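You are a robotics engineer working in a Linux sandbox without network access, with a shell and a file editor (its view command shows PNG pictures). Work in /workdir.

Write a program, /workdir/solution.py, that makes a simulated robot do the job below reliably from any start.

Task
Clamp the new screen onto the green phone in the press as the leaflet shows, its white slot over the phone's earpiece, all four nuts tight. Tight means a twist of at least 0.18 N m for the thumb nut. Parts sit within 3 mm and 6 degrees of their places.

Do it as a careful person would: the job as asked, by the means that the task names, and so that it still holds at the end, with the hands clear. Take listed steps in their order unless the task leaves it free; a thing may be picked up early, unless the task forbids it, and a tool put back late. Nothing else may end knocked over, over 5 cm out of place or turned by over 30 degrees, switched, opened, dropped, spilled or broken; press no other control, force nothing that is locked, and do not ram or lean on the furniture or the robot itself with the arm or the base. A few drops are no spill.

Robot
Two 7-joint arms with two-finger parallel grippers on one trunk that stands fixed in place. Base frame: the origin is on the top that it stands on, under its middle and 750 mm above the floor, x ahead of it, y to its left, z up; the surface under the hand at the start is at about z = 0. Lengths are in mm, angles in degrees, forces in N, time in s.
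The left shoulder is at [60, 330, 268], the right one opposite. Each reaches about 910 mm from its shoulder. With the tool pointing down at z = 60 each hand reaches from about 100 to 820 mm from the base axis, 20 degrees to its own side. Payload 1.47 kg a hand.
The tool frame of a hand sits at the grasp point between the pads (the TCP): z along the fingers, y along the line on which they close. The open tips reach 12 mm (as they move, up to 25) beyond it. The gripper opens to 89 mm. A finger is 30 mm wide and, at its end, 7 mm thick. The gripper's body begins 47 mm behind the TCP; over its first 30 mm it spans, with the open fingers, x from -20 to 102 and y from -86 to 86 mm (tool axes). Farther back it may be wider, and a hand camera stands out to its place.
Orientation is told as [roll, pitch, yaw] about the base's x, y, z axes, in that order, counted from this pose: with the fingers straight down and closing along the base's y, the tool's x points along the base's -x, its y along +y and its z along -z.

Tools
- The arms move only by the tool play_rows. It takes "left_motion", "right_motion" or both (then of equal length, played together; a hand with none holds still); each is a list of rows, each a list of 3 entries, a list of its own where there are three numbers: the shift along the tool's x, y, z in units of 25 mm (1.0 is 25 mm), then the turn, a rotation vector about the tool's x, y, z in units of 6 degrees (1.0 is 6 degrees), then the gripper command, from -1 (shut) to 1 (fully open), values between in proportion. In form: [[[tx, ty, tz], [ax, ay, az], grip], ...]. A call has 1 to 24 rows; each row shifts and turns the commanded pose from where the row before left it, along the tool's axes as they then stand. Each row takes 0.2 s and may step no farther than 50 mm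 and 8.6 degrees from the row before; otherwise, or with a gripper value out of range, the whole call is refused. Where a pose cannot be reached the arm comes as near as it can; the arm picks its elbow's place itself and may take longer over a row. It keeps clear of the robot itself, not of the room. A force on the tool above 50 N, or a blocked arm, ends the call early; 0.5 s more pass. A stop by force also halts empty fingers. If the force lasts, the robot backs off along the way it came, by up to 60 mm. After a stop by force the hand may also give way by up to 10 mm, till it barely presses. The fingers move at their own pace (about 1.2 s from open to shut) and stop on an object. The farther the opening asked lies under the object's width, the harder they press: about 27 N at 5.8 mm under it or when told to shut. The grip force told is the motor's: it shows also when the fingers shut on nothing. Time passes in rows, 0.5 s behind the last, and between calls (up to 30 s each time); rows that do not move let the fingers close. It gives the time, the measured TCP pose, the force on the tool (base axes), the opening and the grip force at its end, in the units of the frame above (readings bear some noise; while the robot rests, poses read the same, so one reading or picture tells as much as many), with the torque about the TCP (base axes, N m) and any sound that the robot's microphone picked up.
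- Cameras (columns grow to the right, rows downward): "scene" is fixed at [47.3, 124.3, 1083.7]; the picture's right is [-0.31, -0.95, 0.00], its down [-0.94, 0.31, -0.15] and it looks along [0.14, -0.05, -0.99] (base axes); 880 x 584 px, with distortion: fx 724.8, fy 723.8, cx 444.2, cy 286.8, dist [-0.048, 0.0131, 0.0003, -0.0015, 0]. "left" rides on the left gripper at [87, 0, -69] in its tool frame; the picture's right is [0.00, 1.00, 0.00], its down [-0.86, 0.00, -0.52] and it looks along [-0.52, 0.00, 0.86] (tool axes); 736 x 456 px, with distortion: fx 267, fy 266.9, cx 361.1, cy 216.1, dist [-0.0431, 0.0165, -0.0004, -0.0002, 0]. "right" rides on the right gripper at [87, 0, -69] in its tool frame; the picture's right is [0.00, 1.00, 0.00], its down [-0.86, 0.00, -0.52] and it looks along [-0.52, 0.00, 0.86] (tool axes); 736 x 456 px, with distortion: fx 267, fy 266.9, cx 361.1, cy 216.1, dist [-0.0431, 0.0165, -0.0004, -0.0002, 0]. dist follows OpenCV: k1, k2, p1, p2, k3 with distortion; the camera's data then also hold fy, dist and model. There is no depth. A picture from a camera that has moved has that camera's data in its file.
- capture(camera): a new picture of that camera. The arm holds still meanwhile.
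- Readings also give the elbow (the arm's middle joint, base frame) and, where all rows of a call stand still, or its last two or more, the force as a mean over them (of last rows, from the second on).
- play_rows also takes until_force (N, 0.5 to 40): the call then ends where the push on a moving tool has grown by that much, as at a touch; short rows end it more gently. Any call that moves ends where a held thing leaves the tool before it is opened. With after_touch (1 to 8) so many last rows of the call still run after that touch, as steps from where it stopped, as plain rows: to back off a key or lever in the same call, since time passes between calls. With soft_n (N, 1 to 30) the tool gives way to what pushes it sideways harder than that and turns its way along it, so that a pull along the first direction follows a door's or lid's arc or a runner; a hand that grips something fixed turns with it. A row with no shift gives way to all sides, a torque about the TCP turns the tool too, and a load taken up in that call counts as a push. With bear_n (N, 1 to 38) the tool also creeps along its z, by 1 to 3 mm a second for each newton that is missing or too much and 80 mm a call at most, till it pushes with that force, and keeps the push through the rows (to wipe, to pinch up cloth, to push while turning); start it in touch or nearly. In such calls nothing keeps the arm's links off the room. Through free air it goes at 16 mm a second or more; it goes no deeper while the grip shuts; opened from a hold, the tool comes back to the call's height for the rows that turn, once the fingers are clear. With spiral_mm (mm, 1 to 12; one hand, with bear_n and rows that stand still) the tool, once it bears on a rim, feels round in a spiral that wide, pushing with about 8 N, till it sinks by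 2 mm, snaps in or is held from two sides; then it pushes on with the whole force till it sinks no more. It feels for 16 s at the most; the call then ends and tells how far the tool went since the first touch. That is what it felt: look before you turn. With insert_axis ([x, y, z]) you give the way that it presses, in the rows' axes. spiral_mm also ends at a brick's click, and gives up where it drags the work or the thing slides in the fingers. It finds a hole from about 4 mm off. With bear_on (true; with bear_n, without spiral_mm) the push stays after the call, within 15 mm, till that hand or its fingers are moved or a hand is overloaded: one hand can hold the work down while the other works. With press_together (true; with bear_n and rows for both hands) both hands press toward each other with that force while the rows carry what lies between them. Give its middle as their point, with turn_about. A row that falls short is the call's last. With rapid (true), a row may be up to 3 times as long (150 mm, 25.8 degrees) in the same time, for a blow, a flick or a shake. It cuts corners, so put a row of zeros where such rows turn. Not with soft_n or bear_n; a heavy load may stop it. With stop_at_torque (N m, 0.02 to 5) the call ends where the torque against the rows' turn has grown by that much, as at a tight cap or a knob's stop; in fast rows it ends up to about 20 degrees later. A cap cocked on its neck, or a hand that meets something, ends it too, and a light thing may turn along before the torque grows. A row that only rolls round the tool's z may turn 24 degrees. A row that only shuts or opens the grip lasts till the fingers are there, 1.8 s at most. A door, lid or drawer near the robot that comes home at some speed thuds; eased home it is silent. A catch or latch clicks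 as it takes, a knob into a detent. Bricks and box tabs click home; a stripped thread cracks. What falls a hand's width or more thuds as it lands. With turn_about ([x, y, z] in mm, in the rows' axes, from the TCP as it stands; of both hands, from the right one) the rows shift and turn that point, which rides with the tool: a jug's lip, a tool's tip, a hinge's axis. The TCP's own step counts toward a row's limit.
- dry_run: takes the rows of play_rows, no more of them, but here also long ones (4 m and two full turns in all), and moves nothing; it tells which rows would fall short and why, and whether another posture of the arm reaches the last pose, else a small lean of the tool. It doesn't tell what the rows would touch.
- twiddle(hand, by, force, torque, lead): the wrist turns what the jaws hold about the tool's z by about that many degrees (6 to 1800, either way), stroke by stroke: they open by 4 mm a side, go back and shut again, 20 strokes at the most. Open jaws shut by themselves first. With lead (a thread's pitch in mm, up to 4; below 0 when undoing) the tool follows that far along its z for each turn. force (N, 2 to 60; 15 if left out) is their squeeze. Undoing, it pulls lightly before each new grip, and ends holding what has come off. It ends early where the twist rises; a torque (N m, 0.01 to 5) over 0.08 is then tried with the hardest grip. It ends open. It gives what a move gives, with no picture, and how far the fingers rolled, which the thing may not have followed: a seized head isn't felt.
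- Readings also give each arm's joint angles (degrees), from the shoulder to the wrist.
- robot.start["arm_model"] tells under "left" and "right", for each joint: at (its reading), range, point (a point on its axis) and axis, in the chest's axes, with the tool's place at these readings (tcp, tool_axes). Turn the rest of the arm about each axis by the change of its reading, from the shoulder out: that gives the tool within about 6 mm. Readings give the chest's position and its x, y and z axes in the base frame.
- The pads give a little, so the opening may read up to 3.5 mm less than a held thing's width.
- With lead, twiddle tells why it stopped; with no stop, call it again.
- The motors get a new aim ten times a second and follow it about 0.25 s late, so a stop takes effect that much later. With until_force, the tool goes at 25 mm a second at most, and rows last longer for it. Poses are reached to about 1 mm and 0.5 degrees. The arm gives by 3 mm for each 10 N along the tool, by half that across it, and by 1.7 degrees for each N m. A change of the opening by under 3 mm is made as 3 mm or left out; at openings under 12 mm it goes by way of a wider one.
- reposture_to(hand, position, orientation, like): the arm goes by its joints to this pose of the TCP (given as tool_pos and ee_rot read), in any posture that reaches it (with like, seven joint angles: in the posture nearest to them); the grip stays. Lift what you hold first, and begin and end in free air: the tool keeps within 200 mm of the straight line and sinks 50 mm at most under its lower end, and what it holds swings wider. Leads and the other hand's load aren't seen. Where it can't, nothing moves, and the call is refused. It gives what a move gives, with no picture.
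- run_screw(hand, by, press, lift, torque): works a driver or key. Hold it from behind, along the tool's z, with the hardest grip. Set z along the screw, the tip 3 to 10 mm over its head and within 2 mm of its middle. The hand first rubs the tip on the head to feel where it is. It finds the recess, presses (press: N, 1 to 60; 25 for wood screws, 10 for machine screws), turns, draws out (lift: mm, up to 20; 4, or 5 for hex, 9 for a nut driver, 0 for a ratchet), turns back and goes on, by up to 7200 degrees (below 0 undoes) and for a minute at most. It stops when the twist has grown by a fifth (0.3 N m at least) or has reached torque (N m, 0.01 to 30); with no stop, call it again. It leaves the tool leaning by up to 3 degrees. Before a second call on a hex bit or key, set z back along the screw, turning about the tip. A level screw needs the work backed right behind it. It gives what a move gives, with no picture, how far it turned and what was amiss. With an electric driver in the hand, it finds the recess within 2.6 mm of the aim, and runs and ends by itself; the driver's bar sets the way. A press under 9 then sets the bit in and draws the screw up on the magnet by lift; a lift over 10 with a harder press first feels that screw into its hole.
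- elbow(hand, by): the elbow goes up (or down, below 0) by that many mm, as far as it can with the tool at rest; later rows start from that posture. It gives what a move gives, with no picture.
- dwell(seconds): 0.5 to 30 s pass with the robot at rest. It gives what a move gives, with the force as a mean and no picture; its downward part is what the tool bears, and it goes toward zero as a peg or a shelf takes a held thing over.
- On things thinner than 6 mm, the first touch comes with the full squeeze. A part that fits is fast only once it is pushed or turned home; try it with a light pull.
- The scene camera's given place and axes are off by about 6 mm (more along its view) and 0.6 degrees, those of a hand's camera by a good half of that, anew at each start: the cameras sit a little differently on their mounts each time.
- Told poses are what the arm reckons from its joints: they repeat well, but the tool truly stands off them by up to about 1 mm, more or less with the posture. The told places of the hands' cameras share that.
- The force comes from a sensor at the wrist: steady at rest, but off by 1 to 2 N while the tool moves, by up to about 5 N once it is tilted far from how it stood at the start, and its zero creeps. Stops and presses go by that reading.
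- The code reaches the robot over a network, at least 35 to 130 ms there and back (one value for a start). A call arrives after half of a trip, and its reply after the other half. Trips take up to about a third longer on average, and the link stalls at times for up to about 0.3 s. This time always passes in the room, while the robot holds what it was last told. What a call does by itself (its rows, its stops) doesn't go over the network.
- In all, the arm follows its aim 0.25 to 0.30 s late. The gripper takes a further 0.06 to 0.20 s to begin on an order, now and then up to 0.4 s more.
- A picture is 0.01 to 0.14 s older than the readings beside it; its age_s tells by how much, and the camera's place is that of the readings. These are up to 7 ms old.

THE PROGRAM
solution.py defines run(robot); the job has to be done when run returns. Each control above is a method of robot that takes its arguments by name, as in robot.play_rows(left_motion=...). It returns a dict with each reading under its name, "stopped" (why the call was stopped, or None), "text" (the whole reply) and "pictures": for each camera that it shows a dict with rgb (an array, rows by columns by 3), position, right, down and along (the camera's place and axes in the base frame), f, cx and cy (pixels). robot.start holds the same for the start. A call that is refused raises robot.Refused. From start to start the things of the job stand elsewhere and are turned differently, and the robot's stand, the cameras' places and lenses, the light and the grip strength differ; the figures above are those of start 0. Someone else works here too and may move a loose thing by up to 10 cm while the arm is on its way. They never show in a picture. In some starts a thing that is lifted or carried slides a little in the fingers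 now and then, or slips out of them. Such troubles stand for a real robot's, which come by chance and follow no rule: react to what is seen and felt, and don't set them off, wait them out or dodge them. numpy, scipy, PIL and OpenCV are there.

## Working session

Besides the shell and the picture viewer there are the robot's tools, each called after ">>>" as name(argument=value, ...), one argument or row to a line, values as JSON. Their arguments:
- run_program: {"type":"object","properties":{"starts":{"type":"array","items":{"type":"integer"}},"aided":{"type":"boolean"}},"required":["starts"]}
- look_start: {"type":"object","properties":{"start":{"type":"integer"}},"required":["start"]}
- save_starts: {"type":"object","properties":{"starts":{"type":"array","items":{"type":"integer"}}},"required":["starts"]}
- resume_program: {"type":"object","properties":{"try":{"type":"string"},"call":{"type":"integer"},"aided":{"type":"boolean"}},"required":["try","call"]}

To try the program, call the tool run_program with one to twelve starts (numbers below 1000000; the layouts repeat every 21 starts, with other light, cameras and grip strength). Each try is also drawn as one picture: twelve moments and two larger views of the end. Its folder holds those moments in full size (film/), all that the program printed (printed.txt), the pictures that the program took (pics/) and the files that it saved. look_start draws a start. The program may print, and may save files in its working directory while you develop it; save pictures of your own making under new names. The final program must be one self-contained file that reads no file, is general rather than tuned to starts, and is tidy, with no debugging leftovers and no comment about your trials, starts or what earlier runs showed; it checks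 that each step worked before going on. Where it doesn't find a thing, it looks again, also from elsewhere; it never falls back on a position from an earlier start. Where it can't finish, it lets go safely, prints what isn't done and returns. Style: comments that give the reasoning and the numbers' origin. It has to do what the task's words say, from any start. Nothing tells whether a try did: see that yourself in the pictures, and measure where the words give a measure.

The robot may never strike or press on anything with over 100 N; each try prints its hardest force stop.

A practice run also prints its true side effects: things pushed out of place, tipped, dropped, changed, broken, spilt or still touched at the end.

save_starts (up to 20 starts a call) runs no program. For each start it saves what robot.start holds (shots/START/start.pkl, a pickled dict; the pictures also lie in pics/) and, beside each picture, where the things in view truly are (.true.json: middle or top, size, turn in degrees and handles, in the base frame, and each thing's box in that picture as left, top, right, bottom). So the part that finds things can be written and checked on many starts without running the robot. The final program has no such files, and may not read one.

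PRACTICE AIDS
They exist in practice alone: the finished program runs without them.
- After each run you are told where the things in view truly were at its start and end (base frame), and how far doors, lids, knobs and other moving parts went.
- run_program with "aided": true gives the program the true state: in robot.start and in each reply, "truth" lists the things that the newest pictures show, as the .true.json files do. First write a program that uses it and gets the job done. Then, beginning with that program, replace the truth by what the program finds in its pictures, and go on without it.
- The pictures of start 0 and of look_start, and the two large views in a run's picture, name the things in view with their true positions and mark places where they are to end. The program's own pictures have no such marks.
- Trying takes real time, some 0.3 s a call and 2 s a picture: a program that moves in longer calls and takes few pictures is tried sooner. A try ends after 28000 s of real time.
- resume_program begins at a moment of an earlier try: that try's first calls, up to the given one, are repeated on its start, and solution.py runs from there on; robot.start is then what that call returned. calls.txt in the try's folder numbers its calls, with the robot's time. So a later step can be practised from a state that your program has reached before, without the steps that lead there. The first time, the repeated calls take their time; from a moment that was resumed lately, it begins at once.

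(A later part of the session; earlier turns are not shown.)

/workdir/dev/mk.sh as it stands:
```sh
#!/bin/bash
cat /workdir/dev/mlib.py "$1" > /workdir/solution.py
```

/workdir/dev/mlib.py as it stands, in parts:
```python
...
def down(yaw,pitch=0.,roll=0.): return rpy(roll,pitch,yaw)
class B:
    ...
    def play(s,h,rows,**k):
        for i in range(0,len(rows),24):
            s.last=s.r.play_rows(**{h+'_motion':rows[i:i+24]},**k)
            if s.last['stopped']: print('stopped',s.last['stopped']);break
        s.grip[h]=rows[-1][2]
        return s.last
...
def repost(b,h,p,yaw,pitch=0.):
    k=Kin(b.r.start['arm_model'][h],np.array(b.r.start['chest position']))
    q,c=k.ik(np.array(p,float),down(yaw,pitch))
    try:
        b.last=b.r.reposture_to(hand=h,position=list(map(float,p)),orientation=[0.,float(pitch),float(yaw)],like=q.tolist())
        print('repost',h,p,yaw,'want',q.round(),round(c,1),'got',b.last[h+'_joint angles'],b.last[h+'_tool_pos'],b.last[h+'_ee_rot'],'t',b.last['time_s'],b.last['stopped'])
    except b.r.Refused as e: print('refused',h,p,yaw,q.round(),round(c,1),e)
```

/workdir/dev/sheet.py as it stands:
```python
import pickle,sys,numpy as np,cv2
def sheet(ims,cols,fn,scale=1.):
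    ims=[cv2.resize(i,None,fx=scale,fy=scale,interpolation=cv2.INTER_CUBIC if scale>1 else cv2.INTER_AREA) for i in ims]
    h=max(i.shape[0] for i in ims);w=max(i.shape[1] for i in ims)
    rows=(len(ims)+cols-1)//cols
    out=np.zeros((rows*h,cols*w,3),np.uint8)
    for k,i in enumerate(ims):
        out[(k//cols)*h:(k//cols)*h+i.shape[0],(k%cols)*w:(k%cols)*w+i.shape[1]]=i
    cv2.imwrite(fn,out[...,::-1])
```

```bash
cd /workdir; cut -c1-260 runs/007_start0/printed.txt | head -70
```

```text
repost right [300, -500, 250] 90 want [-35. -36.  -0. 145.   0.  71.  55.] 0.0 got [-36.1, -36.1, 0.6, 145.3, 0.4, 70.9, 54.1] [299.8, -500.1, 249.5] [0.0, -0.1, 90.1] t 4.8 None
repost left [350, 330, 250] 90 want [ -0. -37.   0. 146.   0.  71. -90.] 0.0 got [1.1, -37.0, -0.9, 145.9, -0.6, 71.3, -89.1] [350.0, 330.0, 249.3] [0.1, 0.0, 90.3] t 7.1 None
time_s: 7.1
left_tool_pos: [350.0, 330.0, 249.3]
left_ee_rot: [0.1, 0.0, 90.3]
left_wrist_force: [0.0, -0.2, 0.2]
left_torque: [0.04, 0.0, 0.01]
left_gripper_width: 88.8
left_finger_force: 0.0
left_joint angles: [1.1, -37.0, -0.9, 145.9, -0.6, 71.3, -89.1]
left_elbow: [-75.0, 334.0, 533.8]
right_tool_pos: [300.1, -500.1, 249.6]
right_ee_rot: [0.0, -0.1, 90.2]
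right_wrist_force: [0.2, 0.2, 0.0]
right_torque: [-0.03, 0.01, 0.01]
right_gripper_width: 88.8
right_finger_force: 0.1
right_joint angles: [-36.1, -36.1, 0.6, 145.3, 0.4, 70.9, 54.1]
right_elbow: [-45.1, -253.1, 535.9]
chest position: [0.1, -0.1, 267.7]
chest axes: [[1.0, 0.0, 0.0], [0.0, 1.0, 0.0], [0.0, 0.0, 1.0]]
left t 10.3 at [202.8 238.6  58.4] err [-0.2 -0.2  0.1] 0.33 j [77.3, -102.6, -77.5, 181.1, -77.3, 102.3, -11.9] F [0.0, -0.3, -0.2] w 88.8
left t 13.2 at [193.4 233.6  59.3] err [ 2.3 -0.3  1. ] 3.91 j [82.1, -115.8, -81.7, 181.2, -80.9, 115.7, 34.7] F [-0.3, -0.3, -0.1] w 88.8
left t 16.3 at [186.7 221.   58.7] err [ 0.5 -1.   0.4] 0.3 j [87.2, -111.5, -80.5, 180.8, -79.9, 111.5, 88.4] F [0.2, 0.3, -0.3] w 88.8
left t 18.1 at [186.4 220.7  58.8] err [15.  -1.3  9. ] 19.7 j [87.6, -115.5, -81.8, 181.1, -81.6, 115.3, 88.7] F [-0.3, -0.1, -0.1] w 88.8
left t 21.2 at [191.3 210.5  58.9] err [0.2 0.4 0.6] 0.14 j [89.1, -95.5, -75.6, 179.6, -75.7, 95.6, 133.8] F [-0.1, 0.1, -0.3] w 88.8
left t 23.6 at [208.9 232.2  70.2] err [ 0.   0.  -0.4] 0.0 j [60.0, -97.1, -83.6, 176.8, -66.2, 88.3, 117.6] F [-0.3, 0.4, 0.0] w 88.8
left t 27.1 at [215.1 219.9  70.1] err [ 0.5 -0.1 -0.5] 0.43 j [101.9, -93.9, -80.4, 160.0, -62.6, 102.5, 75.1] F [0.1, 0.1, 0.0] w 88.8
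left t 29.4 at [290.  200.4 100.6] err [0.  0.4 0.6] 0.47 j [103.7, -91.1, -70.8, 160.0, -72.4, 97.7, 85.0] F [-0.6, -0.1, 0.0] w 88.8
left t 30.4 at [264.6 150.4  40.4] err [-0.4  0.4  0.4] 0.14 j [114.5, -89.0, -85.4, 161.1, -85.4, 90.5, 95.5] F [-0.1, -0.1, 0.2] w 88.8
fine moves
0 [264.4, 150.3, 40.3] [0.3, 0.1, 179.9] 31.2
0 [264.5, 150.3, 40.3] [0.3, 0.1, 179.9] 32.0
0.3 [264.5, 150.3, 40.3] [0.3, 0.1, 179.9] 32.8
0.3 [265.6, 149.8, 40.2] [0.3, 0.1, 179.9] 33.6
0.3 [265.5, 149.8, 40.3] [0.3, 0.1, 179.9] 34.4
-0.3 [265.5, 149.8, 40.3] [0.3, 0.1, 179.9] 35.2
-0.3 [265.5, 149.8, 40.3] [0.3, 0.1, 179.9] 36.0
1 [265.5, 149.8, 40.3] [0.3, 0.1, 179.9] 36.8
-1 [265.5, 149.8, 40.3] [0.3, 0.1, 179.9] 37.6
0 [265.5, 149.8, 40.3] [0.3, 0.1, 179.9] 38.4
0 [265.5, 149.8, 40.3] [0.3, 0.1, 179.9] 39.2
left t 40.0 at [264.7 150.   40.3] err [-0.3  0.   0.3] 0.37 j [115.1, -88.8, -85.3, 160.7, -84.9, 90.7, 95.8] F [-0.1, -0.2, 0.1] w 88.8
left t 40.8 at [264.5 150.   39.1] err [-0.5  0.  -0.9] 0.37 j [114.2, -89.0, -85.7, 161.3, -85.8, 90.1, 95.4] F [-0.1, -0.1, 0.0] w 88.8
left t 41.6 at [265.8 149.9  40.4] err [ 0.8 -0.1  0.4] 0.32 j [114.8, -88.8, -85.4, 160.8, -85.2, 90.4, 95.9] F [-0.1, -0.1, -0.2] w 88.8
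left t 42.4 at [264.2 150.2  31.6] err [-0.8  0.2 -0.4] 0.22 j [114.7, -88.5, -87.5, 161.1, -87.0, 89.4, 96.0] F [-0.2, 0.0, 0.0] w 88.8
stopped stopped in row 22 (left hand): the force on the tool changed by as much as was asked; the commanded pose now lies on the row's line, as far along as the tool got
89 88.8 [264.6, 149.7, 12.5] [-0.5, -0.1, 0.3] 48.5
time_s: 48.5
left_tool_pos: [264.6, 149.7, 12.5]
left_ee_rot: [0.0, -0.1, -179.8]
left_wrist_force: [-0.5, -0.1, 0.3]
left_torque: [0.01, -0.04, 0.0]
left_gripper_width: 88.8
left_finger_force: 0.3
left_joint angles: [114.9, -88.6, -92.1, 161.0, -91.4, 88.0, 96.1]
left_elbow: [231.1, 574.0, 272.9]
right_tool_pos: [300.1, -500.1, 249.7]
right_ee_rot: [0.1, -0.1, 90.2]
right_wrist_force: [0.2, 0.4, 0.3]
right_torque: [-0.07, 0.01, 0.01]
right_gripper_width: 88.8
right_finger_force: 0.0
right_joint angles: [-36.1, -36.1, 0.6, 145.3, 0.4, 71.0, 54.1]
right_elbow: [-45.1, -253.1, 535.9]
left joints allow a turn about the tool's z of: [270.0, -80.0]
chest position: [0.1, -0.1, 267.7]
chest axes: [[1.0, 0.0, 0.0], [0.0, 1.0, 0.0], [0.0, 0.0, 1.0]]
stopped in row 22 (left hand): the force on the tool changed by as much as was asked; the commanded pose now lies on the row's line, as far along as the tool got
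left t 49.3 at [264.5 150.3  31.4] err [-0.5  0.3 -0.6] 0.3 j [114.5, -88.2, -87.5, 161.2, -87.0, 89.1, 95.4] F [0.1, 0.2, -0.2] w 88.8
```

```bash
cd /workdir; cut -c1-230 runs/007_start0/printed.txt | tail -n +71 | grep -v '^left t\|^stopped st'; python3 - <<'E'
import sys; sys.path.insert(0,'dev')
from sheet import *
L=pickle.load(open('runs/007_start0/log.pkl','rb'))
def g(i,c=(0,456,0,736)): return np.ascontiguousarray(L[i][2]['pictures']['left']['rgb'][::-1,::-1][c[0]:c[1],c[2]:c[3]])
sheet([g(i,(180,300,300,450)) for i in (0,1,2,4,5,6)],3,'/tmp/a.png',3.6)
sheet([g(i,(0,300,150,600)) for i in (7,10,13,15,16,18)],3,'/tmp/b.png',1.1)
E
```

```text
76 76.0 [265.4, 149.8, 16.9] [-0.1, 0.1, 0.5] 55.7
68 68.0 [265.6, 149.3, 19.5] [-0.4, 0.0, 0.6] 62.5
61 60.8 [265.7, 150.4, 20.9] [-0.2, 0.1, 0.2] 68.8
50 50.0 [265.7, 150.1, 23.0] [0.1, -0.2, 0.5] 75.0
40 40.0 [265.5, 149.6, 24.5] [-0.1, 0.1, 0.5] 80.7
32 32.0 [265.0, 150.0, 25.2] [-0.1, -0.1, 0.3] 86.3
28 28.0 [264.9, 150.3, 25.2] [-0.3, 0.0, 0.6] 91.9
24 24.0 [264.8, 150.4, 25.3] [-0.4, -0.1, 0.1] 97.4
20 20.0 [266.0, 150.0, 25.5] [-0.5, 0.0, 0.6] 103.0
10 10.0 [265.7, 150.0, 25.4] [-0.5, -0.1, 0.7] 108.6
0 0.0 [265.0, 150.4, 24.3] [-0.1, 0.2, 0.3] 114.3
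repost left [500, 100, 200] 90 want [ 28.   7.   0. 114.  -0.  60. -62.] 0.0 got [27.2, 6.5, 0.4, 113.9, -0.2, 59.5, -62.1] [499.9, 99.6, 200.1] [-0.1, 0.0, 90.1] t 120.4 None
repost left [150, 600, 200] 180 want [-72. -36.   0. 154.   0.  63. -72.] 0.0 got [-69.0, -36.4, -2.6, 153.7, -1.6, 62.6, -70.2] [149.4, 600.0, 199.8] [0.0, 0.1, -179.9] t 123.3 None
repost left [100, 120, 200] 0 want [  79.  -56.    0.  163.    0.   72. -101.] 0.0 got [79.2, -55.9, 0.1, 163.4, 0.0, 72.2, -100.7] [99.9, 119.9, 199.8] [-0.2, -0.1, 0.0] t 127.1 None
repost left [100, 120, 200] 90 want [ 79. -56.   0. 163.   0.  72. -11.] 0.0 got [77.4, -55.5, 1.7, 163.3, 1.4, 72.4, -11.9] [99.6, 120.1, 199.5] [-0.1, -0.1, 90.1] t 129.7 None
repost left [100, 120, 200] 180 want [ 79. -56.  -0. 163.   0.  72.  79.] 0.0 got [81.6, -55.7, -2.1, 163.3, -1.7, 72.5, 81.0] [99.8, 120.3, 200.0] [-0.1, -0.1, -179.9] t 132.4 None
repost left [200, -150, 200] 90 want [ 74.   7.  -0. 113.  -0.  60. -16.] 0.0 got [72.8, 7.5, 1.0, 112.5, -0.1, 60.2, -16.4] [200.1, -150.9, 200.2] [0.1, -0.2, 89.8] t 135.2 None
{'stopped': None, 'text': 'left hand would fall short: row 2 (row 2: the arm would meet the other arm; short by 400.0 mm and 0.0 degrees; no clear posture reaches the last pose from here)', 'left hand would fall short': 'row 2 (ro
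{'stopped': None, 'text': 'every row is in reach', 'every row is in reach': '', 'truth': [{'name': 'press base', 'centre': [397.0, 226.0, 32.0], 'size': [190.0, 130.0, 64.0], 'yaw': -5.0, 'tilt': 0, 'foot_top_z': [0.0, 64.0]}, {'n
```

View /tmp/a.png

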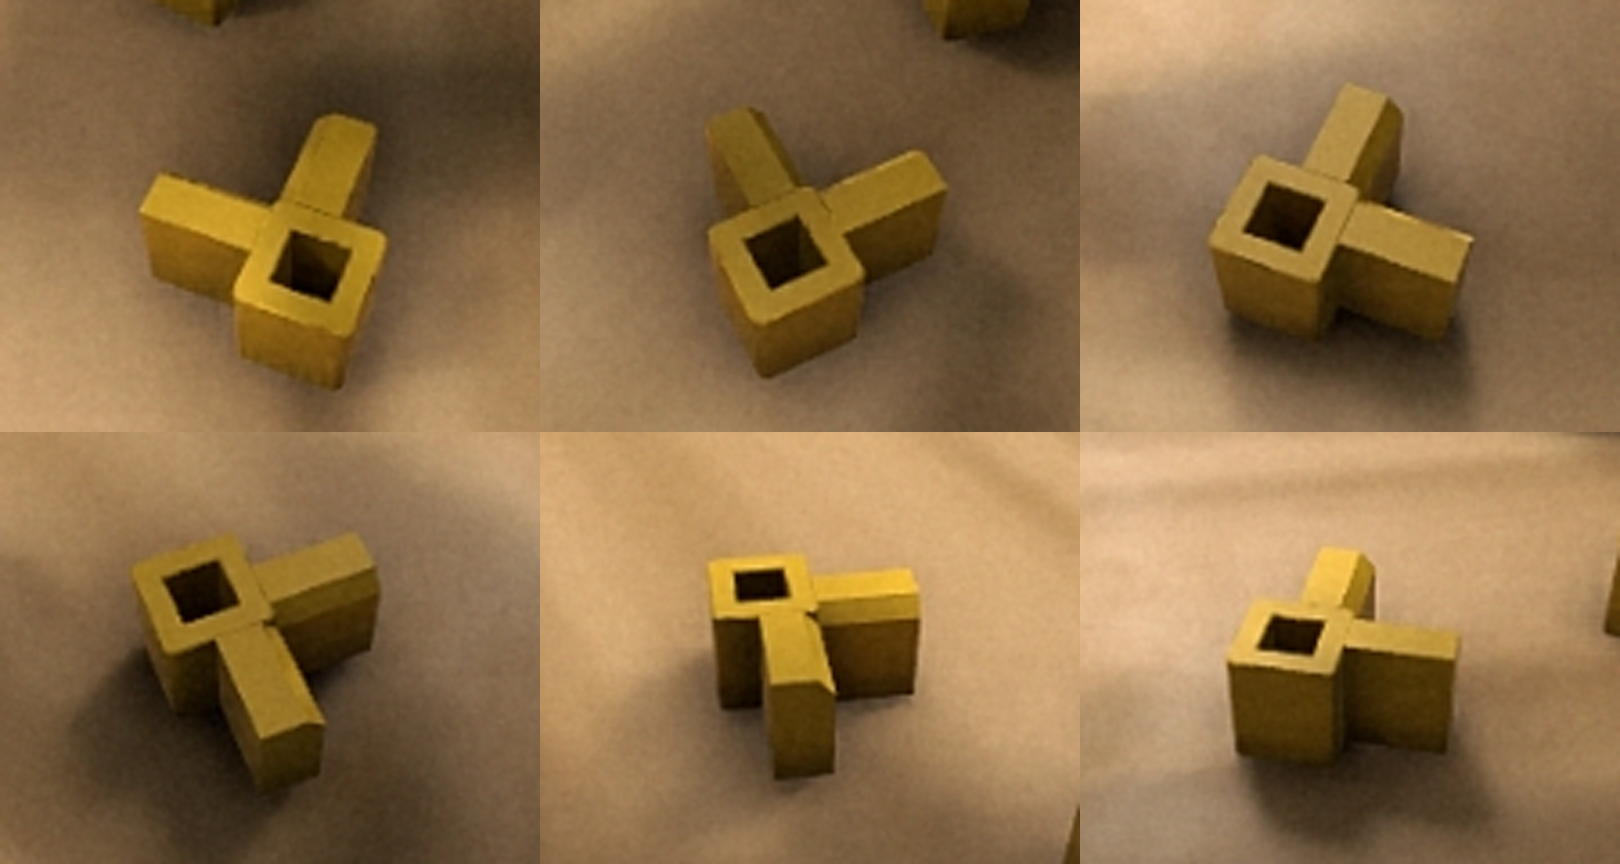

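View /tmp/b.png

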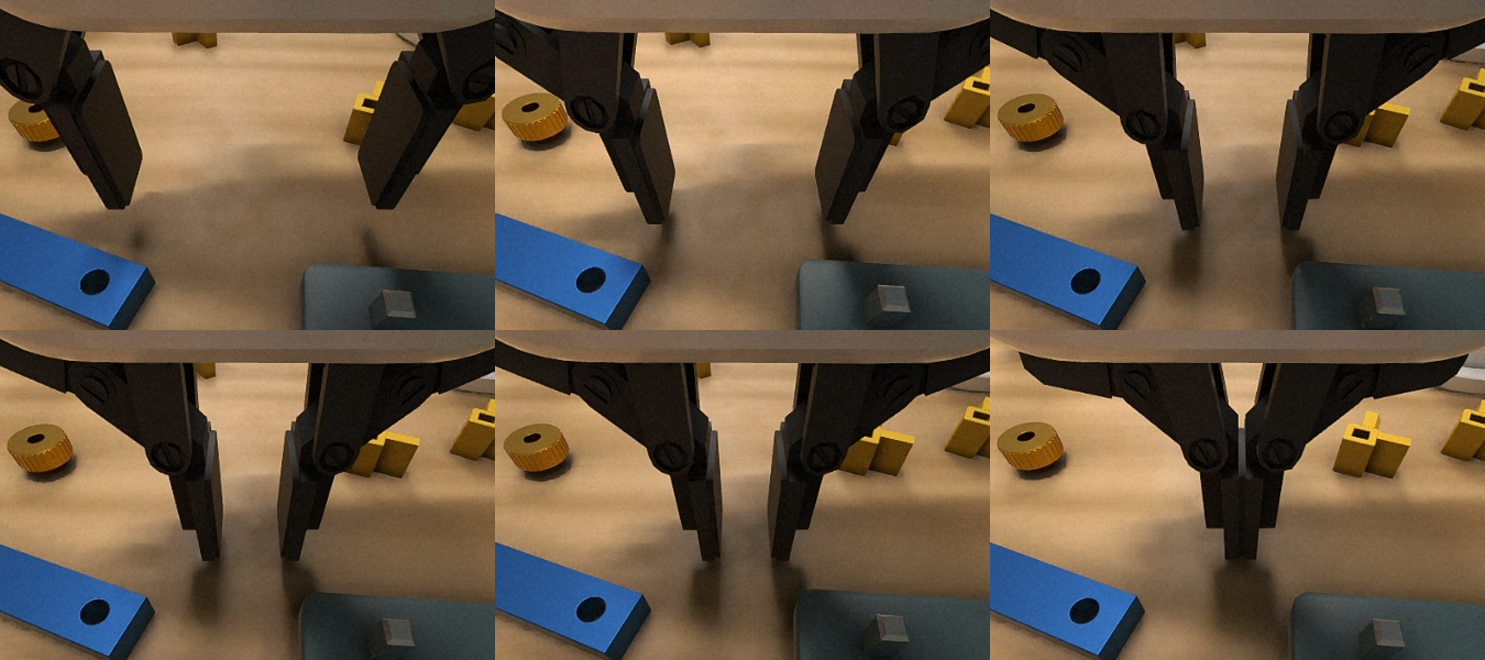

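```bash
mkdir -p /workdir/src; cd /workdir; cat > dev/core0.py <<'E'
import numpy as np, cv2, pickle
from scipy.spatial.transform import Rotation as Rot
from scipy.optimize import least_squares
def T_of(p=(0,0,0),R=np.eye(3)):
    T=np.eye(4);T[:3,:3]=R;T[:3,3]=p;return T
def Rz(a): return Rot.from_euler('z',a,degrees=True).as_matrix()
def twist(v): return T_of(v[:3],Rot.from_rotvec(np.radians(v[3:])).as_matrix())
def ap(T,P): return P@T[:3,:3].T+T[:3,3]
class V:
    def __init__(s,pic):
        s.rgb=pic['rgb'];A=np.array([pic['right'],pic['down'],pic['along']]).T
        s.T0=T_of(pic['position'],Rot.from_matrix(A).as_matrix());s.pic=pic
        s.f=cv2.GaussianBlur(np.sqrt(s.rgb.astype(np.float32)+8),(0,0),0.6)
    def proj(s,P,c):
        T=s.T0@twist(c);Q=(P-T[:3,3])@T[:3,:3]
        x=Q[:,0]/Q[:,2];y=Q[:,1]/Q[:,2];k1,k2,p1,p2,k3=s.pic['dist'];r=x*x+y*y;g=1+r*(k1+r*(k2+r*k3))
        return np.c_[s.pic['cx']+s.pic['f']*(x*g+2*p1*x*y+p2*(r+2*x*x)),s.pic['cy']+s.pic['fy']*(y*g+p1*(r+2*y*y)+2*p2*x*y)]
    def eye(s,c): return (s.T0@twist(c))[:3,3]
    def rect(s,T,c,x,y,z,res=0.2):
        X,Y=np.meshgrid(np.arange(x[0],x[1],res),np.arange(y[1],y[0],-res))
        uv=s.proj(ap(T,np.c_[X.ravel(),Y.ravel(),np.full(X.size,z)]),c).astype(np.float32)
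        return cv2.remap(s.rgb,uv[:,0].reshape(X.shape),uv[:,1].reshape(X.shape),cv2.INTER_CUBIC)
def seg(a,b,n):
    a=np.array(a,float);b=np.array(b,float);t=((np.arange(n)+.5)/n*0.8+0.1)[:,None]
    return np.c_[a+(b-a)*t,np.tile((b-a)/np.linalg.norm(b-a),(n,1))]
def rectl(l,w,z,n,c=(0,0),r=0):
    o=[]
    for a,b in (((-l/2+r,-w/2),(l/2-r,-w/2)),((l/2,-w/2+r),(l/2,w/2-r)),((l/2-r,w/2),(-l/2+r,w/2)),((-l/2,w/2-r),(-l/2,-w/2+r))):
        o.append(seg([a[0]+c[0],a[1]+c[1],z],[b[0]+c[0],b[1]+c[1],z],n))
    return np.vstack(o)
def circ(d,z,n,c=(0,0)):
    a=np.arange(n)*2*np.pi/n
    return np.c_[c[0]+d/2*np.cos(a),c[1]+d/2*np.sin(a),np.full(n,z),-np.sin(a),np.cos(a),np.zeros(n)]
def rod(d,z0,z1,n,c,eye):
    v=eye[:2]-c;v=v/np.linalg.norm(v);o=np.array([-v[1],v[0]])*d/2
    return np.vstack([seg([*(c+s*o),z0],[*(c+s*o),z1],n) for s in (1,-1)])
def measure(v,uv,nn,R):
    ts=np.arange(-R-1,R+1.01,0.5);tt=np.c_[-nn[:,1],nn[:,0]]
    prof=0
    for k in (-1,0,1):
        g=(uv[:,None]+nn[:,None]*ts[None,:,None]+k*tt[:,None]).astype(np.float32)
        prof=prof+cv2.remap(v.f,g[...,0],g[...,1],cv2.INTER_CUBIC,borderMode=cv2.BORDER_REPLICATE)/3
    G=np.linalg.norm(prof[:,2:]-prof[:,:-2],axis=2);ts=ts[1:-1]
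    pk=(G[:,1:-1]>=G[:,:-2])&(G[:,1:-1]>G[:,2:])
    sc=np.where(pk,G[:,1:-1]*np.exp(-.5*(ts[1:-1]/(R*.7))**2),0);i=sc.argmax(1)+1;r=np.arange(len(G))
    a,b_,c=G[r,i-1],G[r,i],G[r,i+1]
    d=ts[i]+0.5*0.5*(a-c)/np.minimum(a-2*b_+c,-1e-6)
    return d,np.where(sc.max(1)>0,b_,0)
def fit(views,model,x0,free,ranges=(8,5,3,2,1.5,1.5),show=None,crop=None,scale=2,mask=None):
    """model(x,eye)->samples in world; x dict with cam0..5"""
    x=dict(x0)
    cam=lambda x:np.array([x.get('c%d'%i,0.) for i in range(6)])
    for R in ranges:
        obs=[]
        for v in views:
            S=model(x,v.eye(cam(x)));uv=v.proj(S[:,:3],cam(x));t=v.proj(S[:,:3]+S[:,3:6]*.1,cam(x))-uv
            t/=np.linalg.norm(t,axis=1)[:,None];nn=np.c_[-t[:,1],t[:,0]]
            d,g=measure(v,uv,nn,R)
            ok=(g>0.35)&(uv[:,0]>5)&(uv[:,0]<730)&(uv[:,1]>5)&(uv[:,1]<415)
            if S.shape[1]>6: ok&=S[:,6]>0
            obs.append((ok,uv+nn*d[:,None],nn,np.minimum(g/1.5,1)))
        def f(p):
            y=dict(x);y.update(zip(free,p));o=[]
            for v,(ok,q,nn,w) in zip(views,obs):
                o.append((((v.proj(model(y,v.eye(cam(y)))[:,:3],cam(y))-q)*nn).sum(1)*w)[ok])
            return np.concatenate(o)
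        r=least_squares(f,[x.get(k,0.) for k in free],loss='cauchy',f_scale=R/5,max_nfev=15)
        x.update(zip(free,r.x))
    print({k:round(float(x[k]),2) for k in free},'med',np.median(abs(r.fun)).round(3),len(r.fun))
    if show:
        ims=[]
        for v in views:
            im=cv2.resize(v.rgb,None,fx=scale,fy=scale,interpolation=cv2.INTER_CUBIC)
            S=model(x,v.eye(cam(x)));S=S[S[:,6]>0] if S.shape[1]>6 else S
            uv=(v.proj(S[:,:3],cam(x))+.5)*scale-.5
            for u in uv: cv2.circle(im,(int(u[0]*16),int(u[1]*16)),12,(255,0,255),-1,cv2.LINE_AA,4)
            lo=np.maximum(uv.min(0)-10*scale,0).astype(int);hi=(uv.max(0)+10*scale).astype(int)
            ims.append(np.ascontiguousarray(im[lo[1]:hi[1],lo[0]:hi[0]][::-1,::-1]))
        from sheet import sheet
        sheet(ims[:6],3,show)
    return x
def world(x,S):
    T=T_of([x['x'],x['y'],x.get('z',0)],Rz(x['a']));return np.c_[ap(T,S[:,:3]),S[:,3:6]@T[:3,:3].T,S[:,6:]]
def local(x,eye): return Rz(x['a']).T@(eye-[x['x'],x['y'],x.get('z',0)])
def load(run,h='left'): return [V(l[2]['pictures'][l[1]]) for l in pickle.load(open(f'runs/{run}/log.pkl','rb'))]
E
cat > /tmp/f1.py <<'E'
import sys; sys.path.insert(0,'dev')
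from core0 import *
from sheet import sheet
Vs=load('006_start0')
vs=Vs[:11]
def m1(x,eye): return world(x,rectl(x['L'],x['W'],x['h'],40,r=8))
x=dict(x=397,y=226,a=-5,L=190,W=130,h=12)
C=['c%d'%i for i in range(6)]
x=fit(vs,m1,x,['x','y','a']+C,ranges=(12,8,5,3,2))
x=fit(vs,m1,x,['x','y','a','h','L','W']+C,ranges=(2,1.5),show='/tmp/a.png',scale=1.5)
c=np.array([x[k] for k in C]);T=T_of([x['x'],x['y'],0],Rz(x['a']))
ims=[np.mean([v.rect(T,c,(-100,100),(-70,70),z,0.25) for v in vs],axis=0).astype(np.uint8) for z in (12,22,24,64)]
sheet(ims,2,'/tmp/b.png')
pickle.dump(x,open('/tmp/x.pkl','wb'))
E
python3 /tmp/f1.py
```

```text
{'x': 396.16, 'y': 225.4, 'a': -4.7, 'c0': 2.84, 'c1': -2.17, 'c2': 1.62, 'c3': -0.46, 'c4': -0.45, 'c5': 0.0} med 0.182 1704
{'x': 396.24, 'y': 225.39, 'a': -4.6, 'h': 14.34, 'L': 189.1, 'W': 129.34, 'c0': 2.79, 'c1': 0.54, 'c2': 0.29, 'c3': 0.02, 'c4': -0.44, 'c5': -0.04} med 0.111 1681
```

View /tmp/b.png

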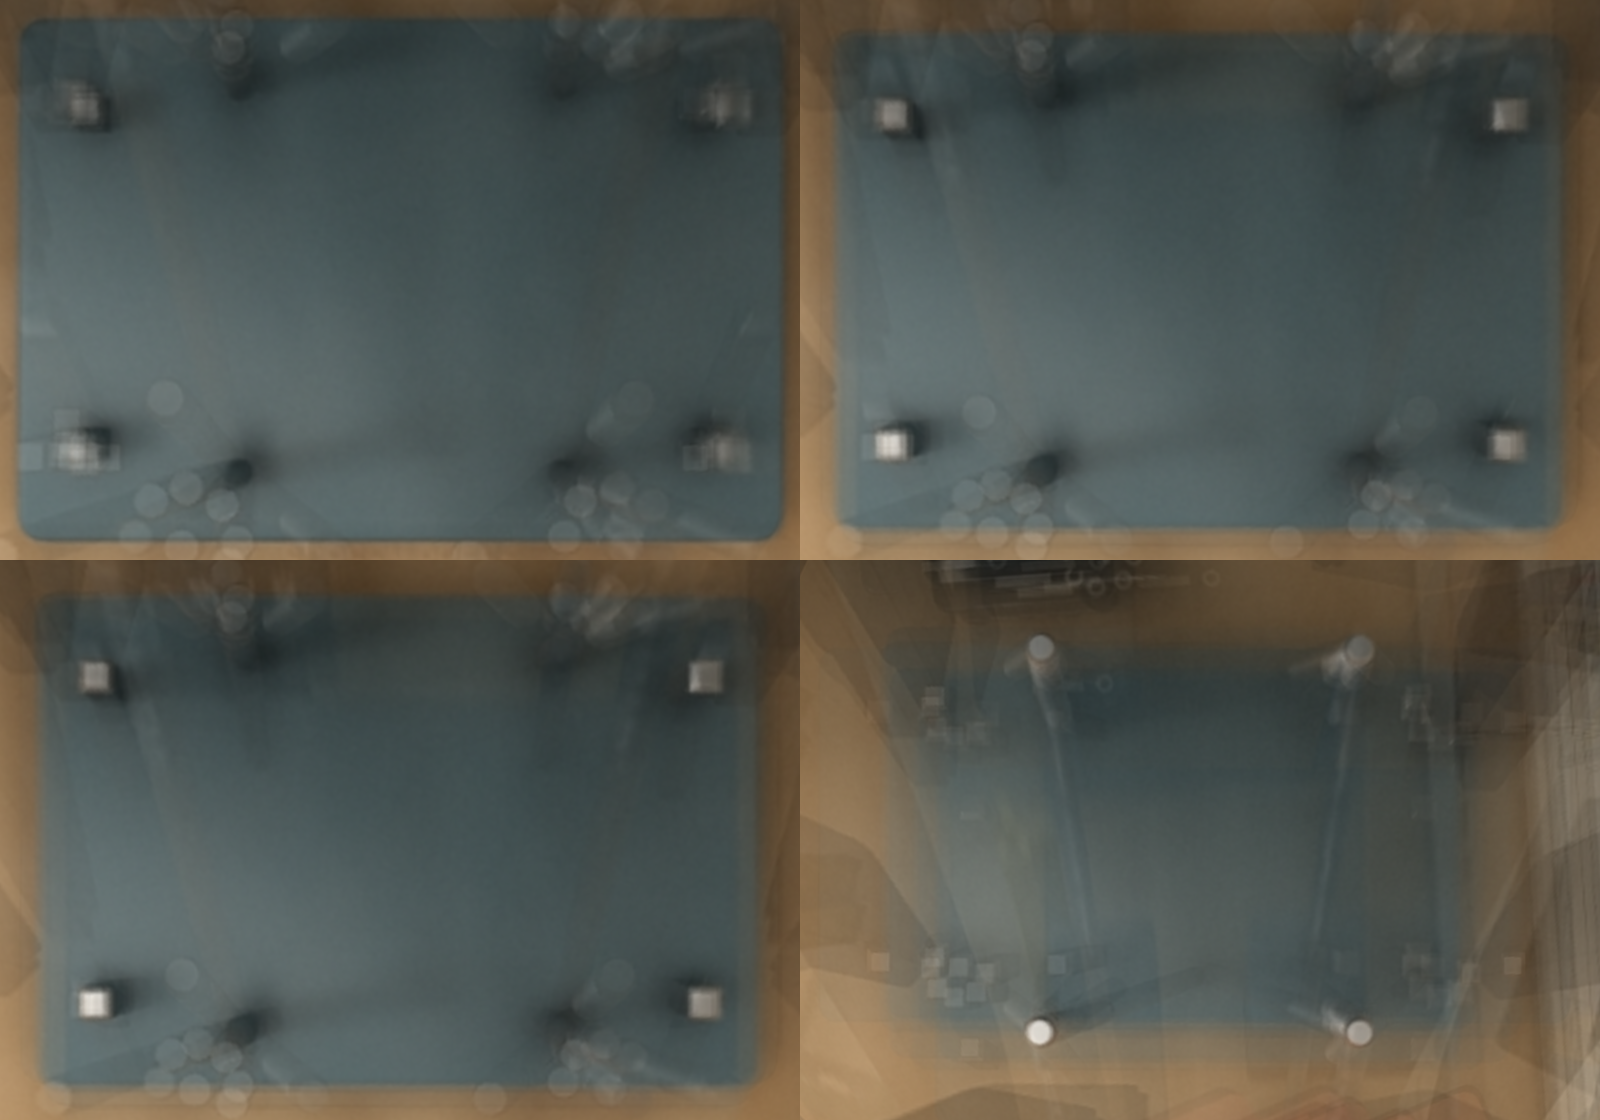

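```bash
cd /workdir; cat > /tmp/f2.py <<'E'
import sys; sys.path.insert(0,'dev')
from core0 import *
from sheet import sheet
Vs=load('006_start0')
vs=Vs[:11]
x=pickle.load(open('/tmp/x.pkl','rb'))
C=['c%d'%i for i in range(6)]
def m1(x,eye):
    e=local(x,eye)
    o=[rectl(x['L'],x['W'],x['h'],20,r=8)]
    for i in (1,-1):
        for j in (1,-1):
            o.append(rectl(x['pt'],x['pt'],x['ph'],4,(i*x['px'],j*x['py'])))
            c=np.array([i*x['sx'],j*x['sy']])
            o.append(circ(x['st'],x['sh'],12,c))
            o.append(rod(x['sd'],20,44,5,c,e))
            o.append(rod(x['sd2'],50,61,4,c,e))
    return world(x,np.vstack(o))
x.update(pt=6,ph=24.5,px=76.2,py=41,sx=40,sy=48,st=6,sh=64,sd=7,sd2=8)
x=fit(vs,m1,x,['x','y','a','h','L','W','pt','ph','px','py','sx','sy','st','sh','sd','sd2']+C,ranges=(2,1.5,1.5,1.2),show='/tmp/a.png',scale=2)
pickle.dump(x,open('/tmp/x2.pkl','wb'))
c=np.array([x[k] for k in C])
from sheet import sheet
ims=[]
for i,p,z,ext in ((25,(287,52,159-90),12,(70,20)),(26,(287,52,159-90),12,(70,20)),(22,(202,449,-115),8,(70,36)),(11,(354,380,-90),14,(70,36))):
    ims.append(Vs[i].rect(T_of([p[0],p[1],0],Rz(p[2])),c,(-ext[0],ext[0]),(-ext[1],ext[1]),z,0.2))
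sheet(ims,2,'/tmp/b.png')
def bar(x,eye): return world(x,np.vstack([rectl(x['L'],x['W'],x['h'],20),circ(x['d'],x['h'],16,(x['s'],0)),circ(x['d'],x['h'],16,(-x['s'],0))]))
b=dict(x);b.update(x=287,y=52,a=69,L=124,W=24,h=12,d=10,s=48)
fit(Vs[25:28],bar,b,['x','y','a','L','W','h','d','s'],ranges=(3,2,1.5))
def ring(x,eye): return world(x,np.vstack([circ(x['D'],x['h'],40),circ(x['d'],x['h'],20)]))
b.update(x=451,y=-81,a=0,D=28,d=8,h=16)
fit(Vs[31:35],ring,b,['x','y','D','h','d'],ranges=(3,2,1.5))
b.update(x=392,y=-97,a=0,D=20,d=9,h=14)
fit(Vs[34:38],ring,b,['x','y','D','h','d'],ranges=(3,2,1.5))
def flat(x,eye): return world(x,rectl(x['L'],x['W'],x['h'],20,r=6))
for sl,p in ((slice(11,16),(354,380,-90,131,61,14)),(slice(19,22),(504,427,178,132,62,10)),(slice(22,25),(202,449,-115,134,64,8)),(slice(28,31),(440,57,-71,132,62,6))):
    b.update(zip(['x','y','a','L','W','h'],p))
    fit(Vs[sl],flat,b,['x','y','a','L','W','h'],ranges=(3,2,1.5))
E
python3 /tmp/f2.py
```

```text
{'x': 396.27, 'y': 225.38, 'a': -4.57, 'h': 14.05, 'L': 189.04, 'W': 129.3, 'pt': 5.97, 'ph': 27.08, 'px': 75.49, 'py': 40.39, 'sx': 39.91, 'sy': 47.86, 'st': 5.93, 'sh': 64.52, 'sd': 7.43, 'sd2': 7.99, 'c0': 1.99, 'c1': 0.19, 'c2': 0.61, 'c3': -0.03, 'c4': -0.25, 'c5': -0.03} med 0.163 2588
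{'x': 286.85, 'y': 51.31, 'a': 68.82, 'L': 124.0, 'W': 23.81, 'h': 11.76, 'd': 9.64, 's': 48.04} med 0.213 336
{'x': 450.97, 'y': -81.62, 'D': 27.95, 'h': 16.84, 'd': 8.69} med 0.215 240
{'x': 391.65, 'y': -97.22, 'D': 19.9, 'h': 14.4, 'd': 8.67} med 0.283 240
{'x': 353.69, 'y': 379.81, 'a': -89.98, 'L': 130.22, 'W': 60.2, 'h': 14.78} med 0.136 400
{'x': 503.63, 'y': 426.87, 'a': 177.88, 'L': 131.48, 'W': 61.59, 'h': 10.42} med 0.103 240
{'x': 202.43, 'y': 449.57, 'a': -115.11, 'L': 133.64, 'W': 63.07, 'h': 7.2} med 0.2 240
{'x': 439.35, 'y': 56.99, 'a': -71.24, 'L': 131.97, 'W': 61.92, 'h': 6.15} med 0.114 240
```

View /tmp/b.png

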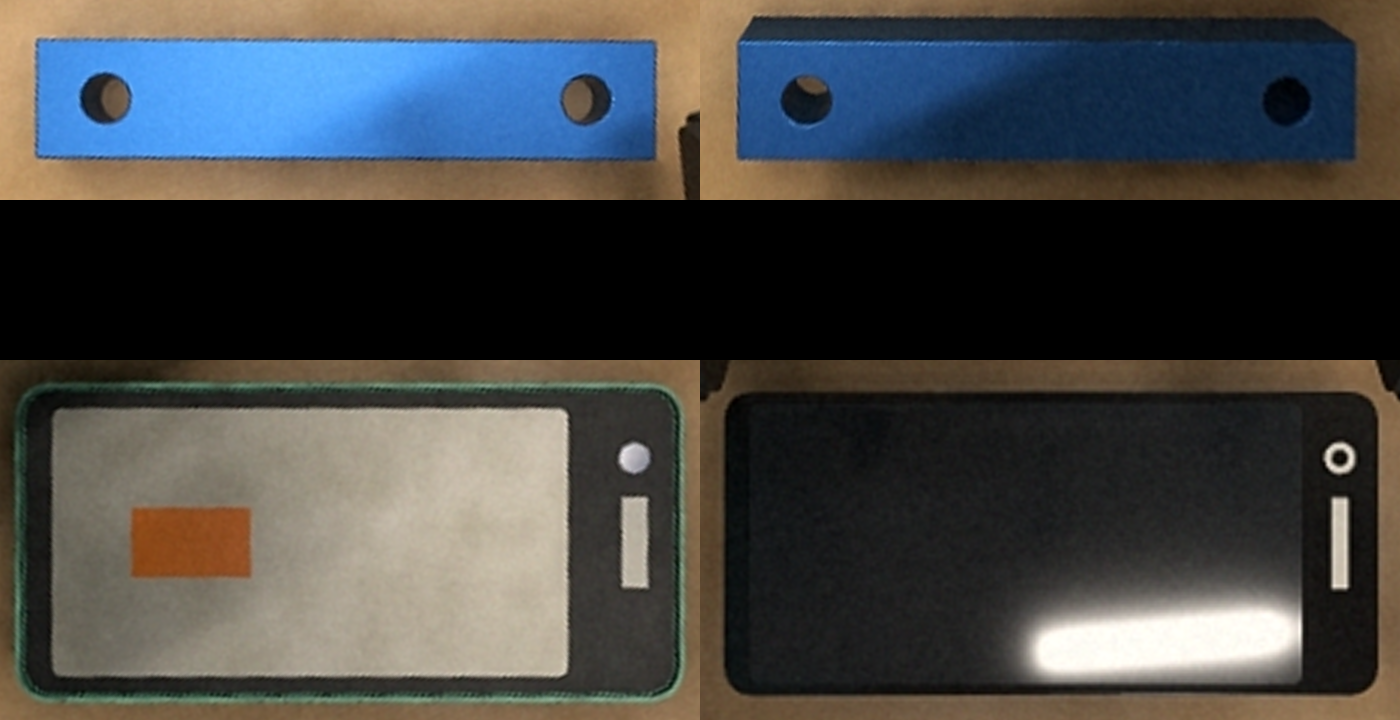

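```bash
cd /workdir; python3 - <<'E'
s=open('dev/core0.py').read()
s=s.replace("np.sqrt(s.rgb.astype(np.float32)+8)","16*(s.rgb.astype(np.float32)/255)**2.2")
s=s.replace("    G=np.linalg.norm(prof[:,2:]-prof[:,:-2],axis=2);","    G=np.linalg.norm(prof[:,2:]-prof[:,:-2],axis=2)/(prof.mean((1,2))[:,None]+.1)**.75*2;")
open('dev/core0.py','w').write(s)
E
cat >> /tmp/f2.py <<'E'
def ph(x,eye): return world(x,np.vstack([rectl(x['L'],x['W'],x['h'],20,(x['gx'],0),r=2),rectl(x['ol'],x['ow'],x['h'],6,(x['ox'],0)),rectl(x['el'],x['ew'],x['h'],4,(x['ex'],0)),rectl(134,64,8,20,r=6)]))
b.update(x=202.4,y=449.5,a=-115.1,L=103.5,W=54,h=7,gx=-8,ol=24,ow=14,ox=-32,el=5.4,ew=18,ex=57)
fit(Vs[22:25],ph,b,['x','y','a','L','W','h','gx','ol','ow','ox','el','ew','ex'],ranges=(2,1.5,1.5))
def sc(x,eye): return world(x,np.vstack([rectl(x['el'],x['ew'],14.5,4,(x['ex'],0)),circ(x['d'],14.5,10,(x['ex'],x['ey'])),rectl(131,61,14.5,20,r=6)]))
b.update(x=353.7,y=379.8,a=-90,el=3.4,ew=18,ex=57.5,ey=17,d=6)
fit(Vs[11:15],sc,b,['x','y','a','el','ew','ex','ey','d'],ranges=(2,1.5,1.5))
V2=load('007_start0')
def st(x,eye):
    s=x['S']/2;h=x['h'];o=[rectl(x['S'],x['S'],h,5,r=1),rectl(x['d'],x['d'],h,4)]
    h2=x['h2'];e=x['e'];a=x['a0'];b=x['a1']
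    for sw in (0,1):
        q=np.vstack([seg([s+1,a,h2],[e,a,h2],6),seg([e,a,h2],[e,b,h2],3),seg([s+1,b,h2],[e,b,h2],6)])
        if sw:q=q[:,[1,0,2,4,3,5]]
        o.append(q)
    return world(x,np.vstack(o))
T=T_of([203,222,0],Rz(-112))
ims=[np.mean([v.rect(T,c,(-25,25),(-25,25),z,0.1) for v in V2[:7]],axis=0).astype(np.uint8) for z in (19,0)]
ims+=[np.mean([v.rect(T,c,(-25,25),(-25,25),z,0.1) for v in V2[:7]],axis=0).astype(np.uint8) for z in (16,)]
ims+=[cv2.resize(Vs[i].rgb[::-1,::-1][170:310,300:440],None,fx=3.57,fy=3.57,interpolation=cv2.INTER_CUBIC) for i in (37,)]
ims+=[cv2.resize(Vs[8].rgb[::-1,::-1][130:240,240:350],None,fx=4.5,fy=4.5,interpolation=cv2.INTER_CUBIC)]
ims+=[cv2.resize(Vs[23].rgb[::-1,::-1][260:380,260:380],None,fx=4.1,fy=4.1,interpolation=cv2.INTER_CUBIC)]
sheet(ims,3,'/tmp/b.png')
E
python3 /tmp/f2.py
```

```text
{'x': 396.23, 'y': 225.38, 'a': -4.57, 'h': 14.31, 'L': 189.38, 'W': 129.67, 'pt': 5.65, 'ph': 27.64, 'px': 75.44, 'py': 40.42, 'sx': 40.0, 'sy': 48.0, 'st': 5.8, 'sh': 64.67, 'sd': 7.56, 'sd2': 8.0, 'c0': 2.03, 'c1': 0.06, 'c2': 0.09, 'c3': -0.08, 'c4': -0.25, 'c5': -0.04} med 0.162 2576
{'x': 286.96, 'y': 51.35, 'a': 68.81, 'L': 124.72, 'W': 23.93, 'h': 11.64, 'd': 10.01, 's': 48.27} med 0.193 336
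{'x': 450.99, 'y': -81.72, 'D': 28.05, 'h': 16.83, 'd': 8.92} med 0.279 231
{'x': 391.59, 'y': -97.16, 'D': 19.74, 'h': 14.62, 'd': 9.21} med 0.256 240
{'x': 353.65, 'y': 379.82, 'a': -89.92, 'L': 130.72, 'W': 60.53, 'h': 14.97} med 0.174 396
{'x': 503.64, 'y': 426.9, 'a': 177.87, 'L': 131.68, 'W': 61.57, 'h': 10.47} med 0.121 240
{'x': 202.42, 'y': 449.59, 'a': -115.03, 'L': 133.97, 'W': 63.32, 'h': 7.39} med 0.17 240
{'x': 439.17, 'y': 56.8, 'a': -71.22, 'L': 131.57, 'W': 61.71, 'h': 6.8} med 0.115 240
{'x': 201.94, 'y': 449.65, 'a': -115.03, 'L': 103.84, 'W': 53.88, 'h': 7.23, 'gx': -7.58, 'ol': 24.2, 'ow': 14.24, 'ox': -31.61, 'el': 5.01, 'ew': 18.01, 'ex': 57.84} med 0.127 600
{'x': 353.63, 'y': 379.9, 'a': -89.98, 'el': 3.13, 'ew': 18.2, 'ex': 57.8, 'ey': 17.09, 'd': 5.83} med 0.249 422
```

View /tmp/b.png

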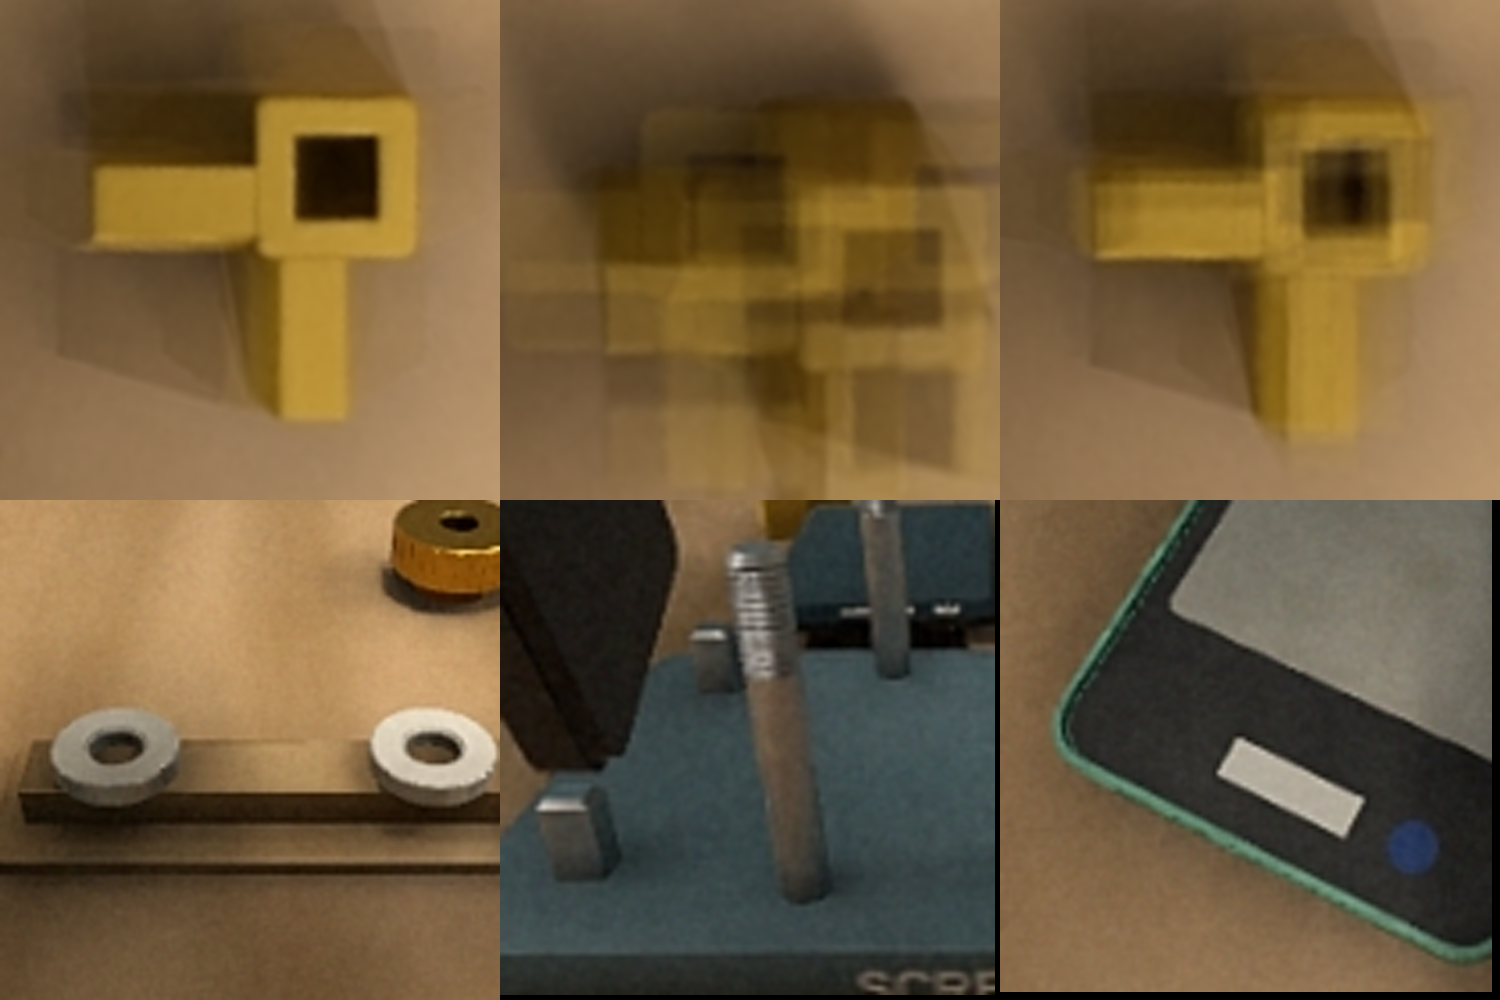

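```bash
cd /workdir; cat > /tmp/f3.py <<'E'
import sys; sys.path.insert(0,'dev')
from core0 import *
def ray(s,u,v,cam='scene'):
    p=pickle.load(open(f'shots/{s}/start.pkl','rb'))['pictures'][cam]
    K=np.array([[p['f'],0,p['cx']],[0,p['fy'],p['cy']],[0,0,1]])
    n=cv2.undistortPoints(np.array([[[u,v]]],float),K,np.array(p['dist']))[0,0]
    d=p['right']*n[0]+p['down']*n[1]+p['along'];return p['position'],d/np.linalg.norm(d)
def tri(*obs):
    A=np.zeros((3,3));b=np.zeros(3)
    for o in obs:
        p,d=ray(*o);M=np.eye(3)-np.outer(d,d);A+=M;b+=M@p
    return np.linalg.solve(A,b).round()
def onz(s,u,v,z=0):
    p,d=ray(s,u,v);return (p+d*(z-p[2])/d[2]).round()
def ony(s,u,v,y=0):
    p,d=ray(s,u,v);return (p+d*(y-p[1])/d[1]).round()
# starts 2,13,14,15 share the stand (screen y=480)
print('leaflet bottom L/R',onz(2,427,759-584),onz(15,1211-880,732-584),onz(15,1414-880,795-584),onz(14,433,858-584),onz(14,644,902-584))
print('top left',tri((2,473,637-584),(14,483,711-584)))
print('leaf2 top left', tri((13,1682-880,181),(15,1650-880,709-584),(2,838,883-584)))
print('mast plate front',tri((0,537,355),(14,487,932-584)), 'pole foot',ony(14,403,950-584),'pole',ony(14,345,600-584),ony(3,1260-880,1080-584),ony(3,1010-880,600-584))
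print('mast foot',onz(14,422,1082-584),ony(14,422,1030-584))
print('post top',tri((9,1698-880,128),(1,1678-880,215)), onz(9,1645-880,166))
print('black tube',onz(4,750,470),ony(4,762,425,onz(4,750,470)[1]))
print('table',onz(2,425,656-584),onz(14,46,913-584),onz(15,1170-880,615-584))
E
python3 /tmp/f3.py
```

```text
leaflet bottom L/R [527. 491.   0.] [508. 459.   0.] [522.  34.   0.] [539. 493.   0.] [553.  73.   0.]
top left [671. 489. 262.]
leaf2 top left [ 785. -326.  116.]
mast plate front [ 63. -15. 104.] pole foot [-26.   0. 108.] pole [-77.   0. 385.] [ -8.   0. 123.] [-123.    0.  583.]
mast foot [-36. -31.   0.] [-3.  0. 25.]
post top [ 108.  180. 1042.] [ 463. -323.    0.]
black tube [ 462. -148.    0.] [ 433. -148.  106.]
table [747. 694.   0.] [-73. 685.   0.] [731. 650.   0.]
```

```bash
cd /workdir; cat > dev/e4.py <<'E'
def run(robot):
    b=B(robot)
    h='left'
    repost(b,'right',[300,-500,300],90)
    repost(b,h,[380,300,150],90)
    rng=np.random.default_rng(0)
    cp=np.array([380,300,150.]);cR=down(90)
    out=[]
    def step(d,n=1,extra=0):
        nonlocal cp
        rows=[[list(map(float,cR.T@d/25/n)),[0,0,0],1]]*n+[[[0,0,0],[0,0,0],1]]*extra
        r=b.play(h,rows);cp=cp+d
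        e=np.array(r[h+'_tool_pos'])-cp
        out.append((d,e,r[h+'_ee_rot'],r[h+'_joint angles']))
        print(d.round(1),e.round(1),r[h+'_ee_rot'],r[h+'_joint angles'])
    for i in range(16): step(np.array([0.25,0,0]))
    for i in range(16): step(np.array([0,0.25,0]))
    for i in range(12): step(np.array([0,0,-0.25]))
    for i in range(6):
        step(np.array([0,0,10.]));step(np.array([0,0,-10.]))
    for i in range(6):
        step(np.array([0,0,10.]),5);step(np.array([0,0,-10.]),10,2)
    for i in range(10): step(rng.normal(size=3)*10)
E
dev/mk.sh dev/e4.py
```

```text
(no output)
```

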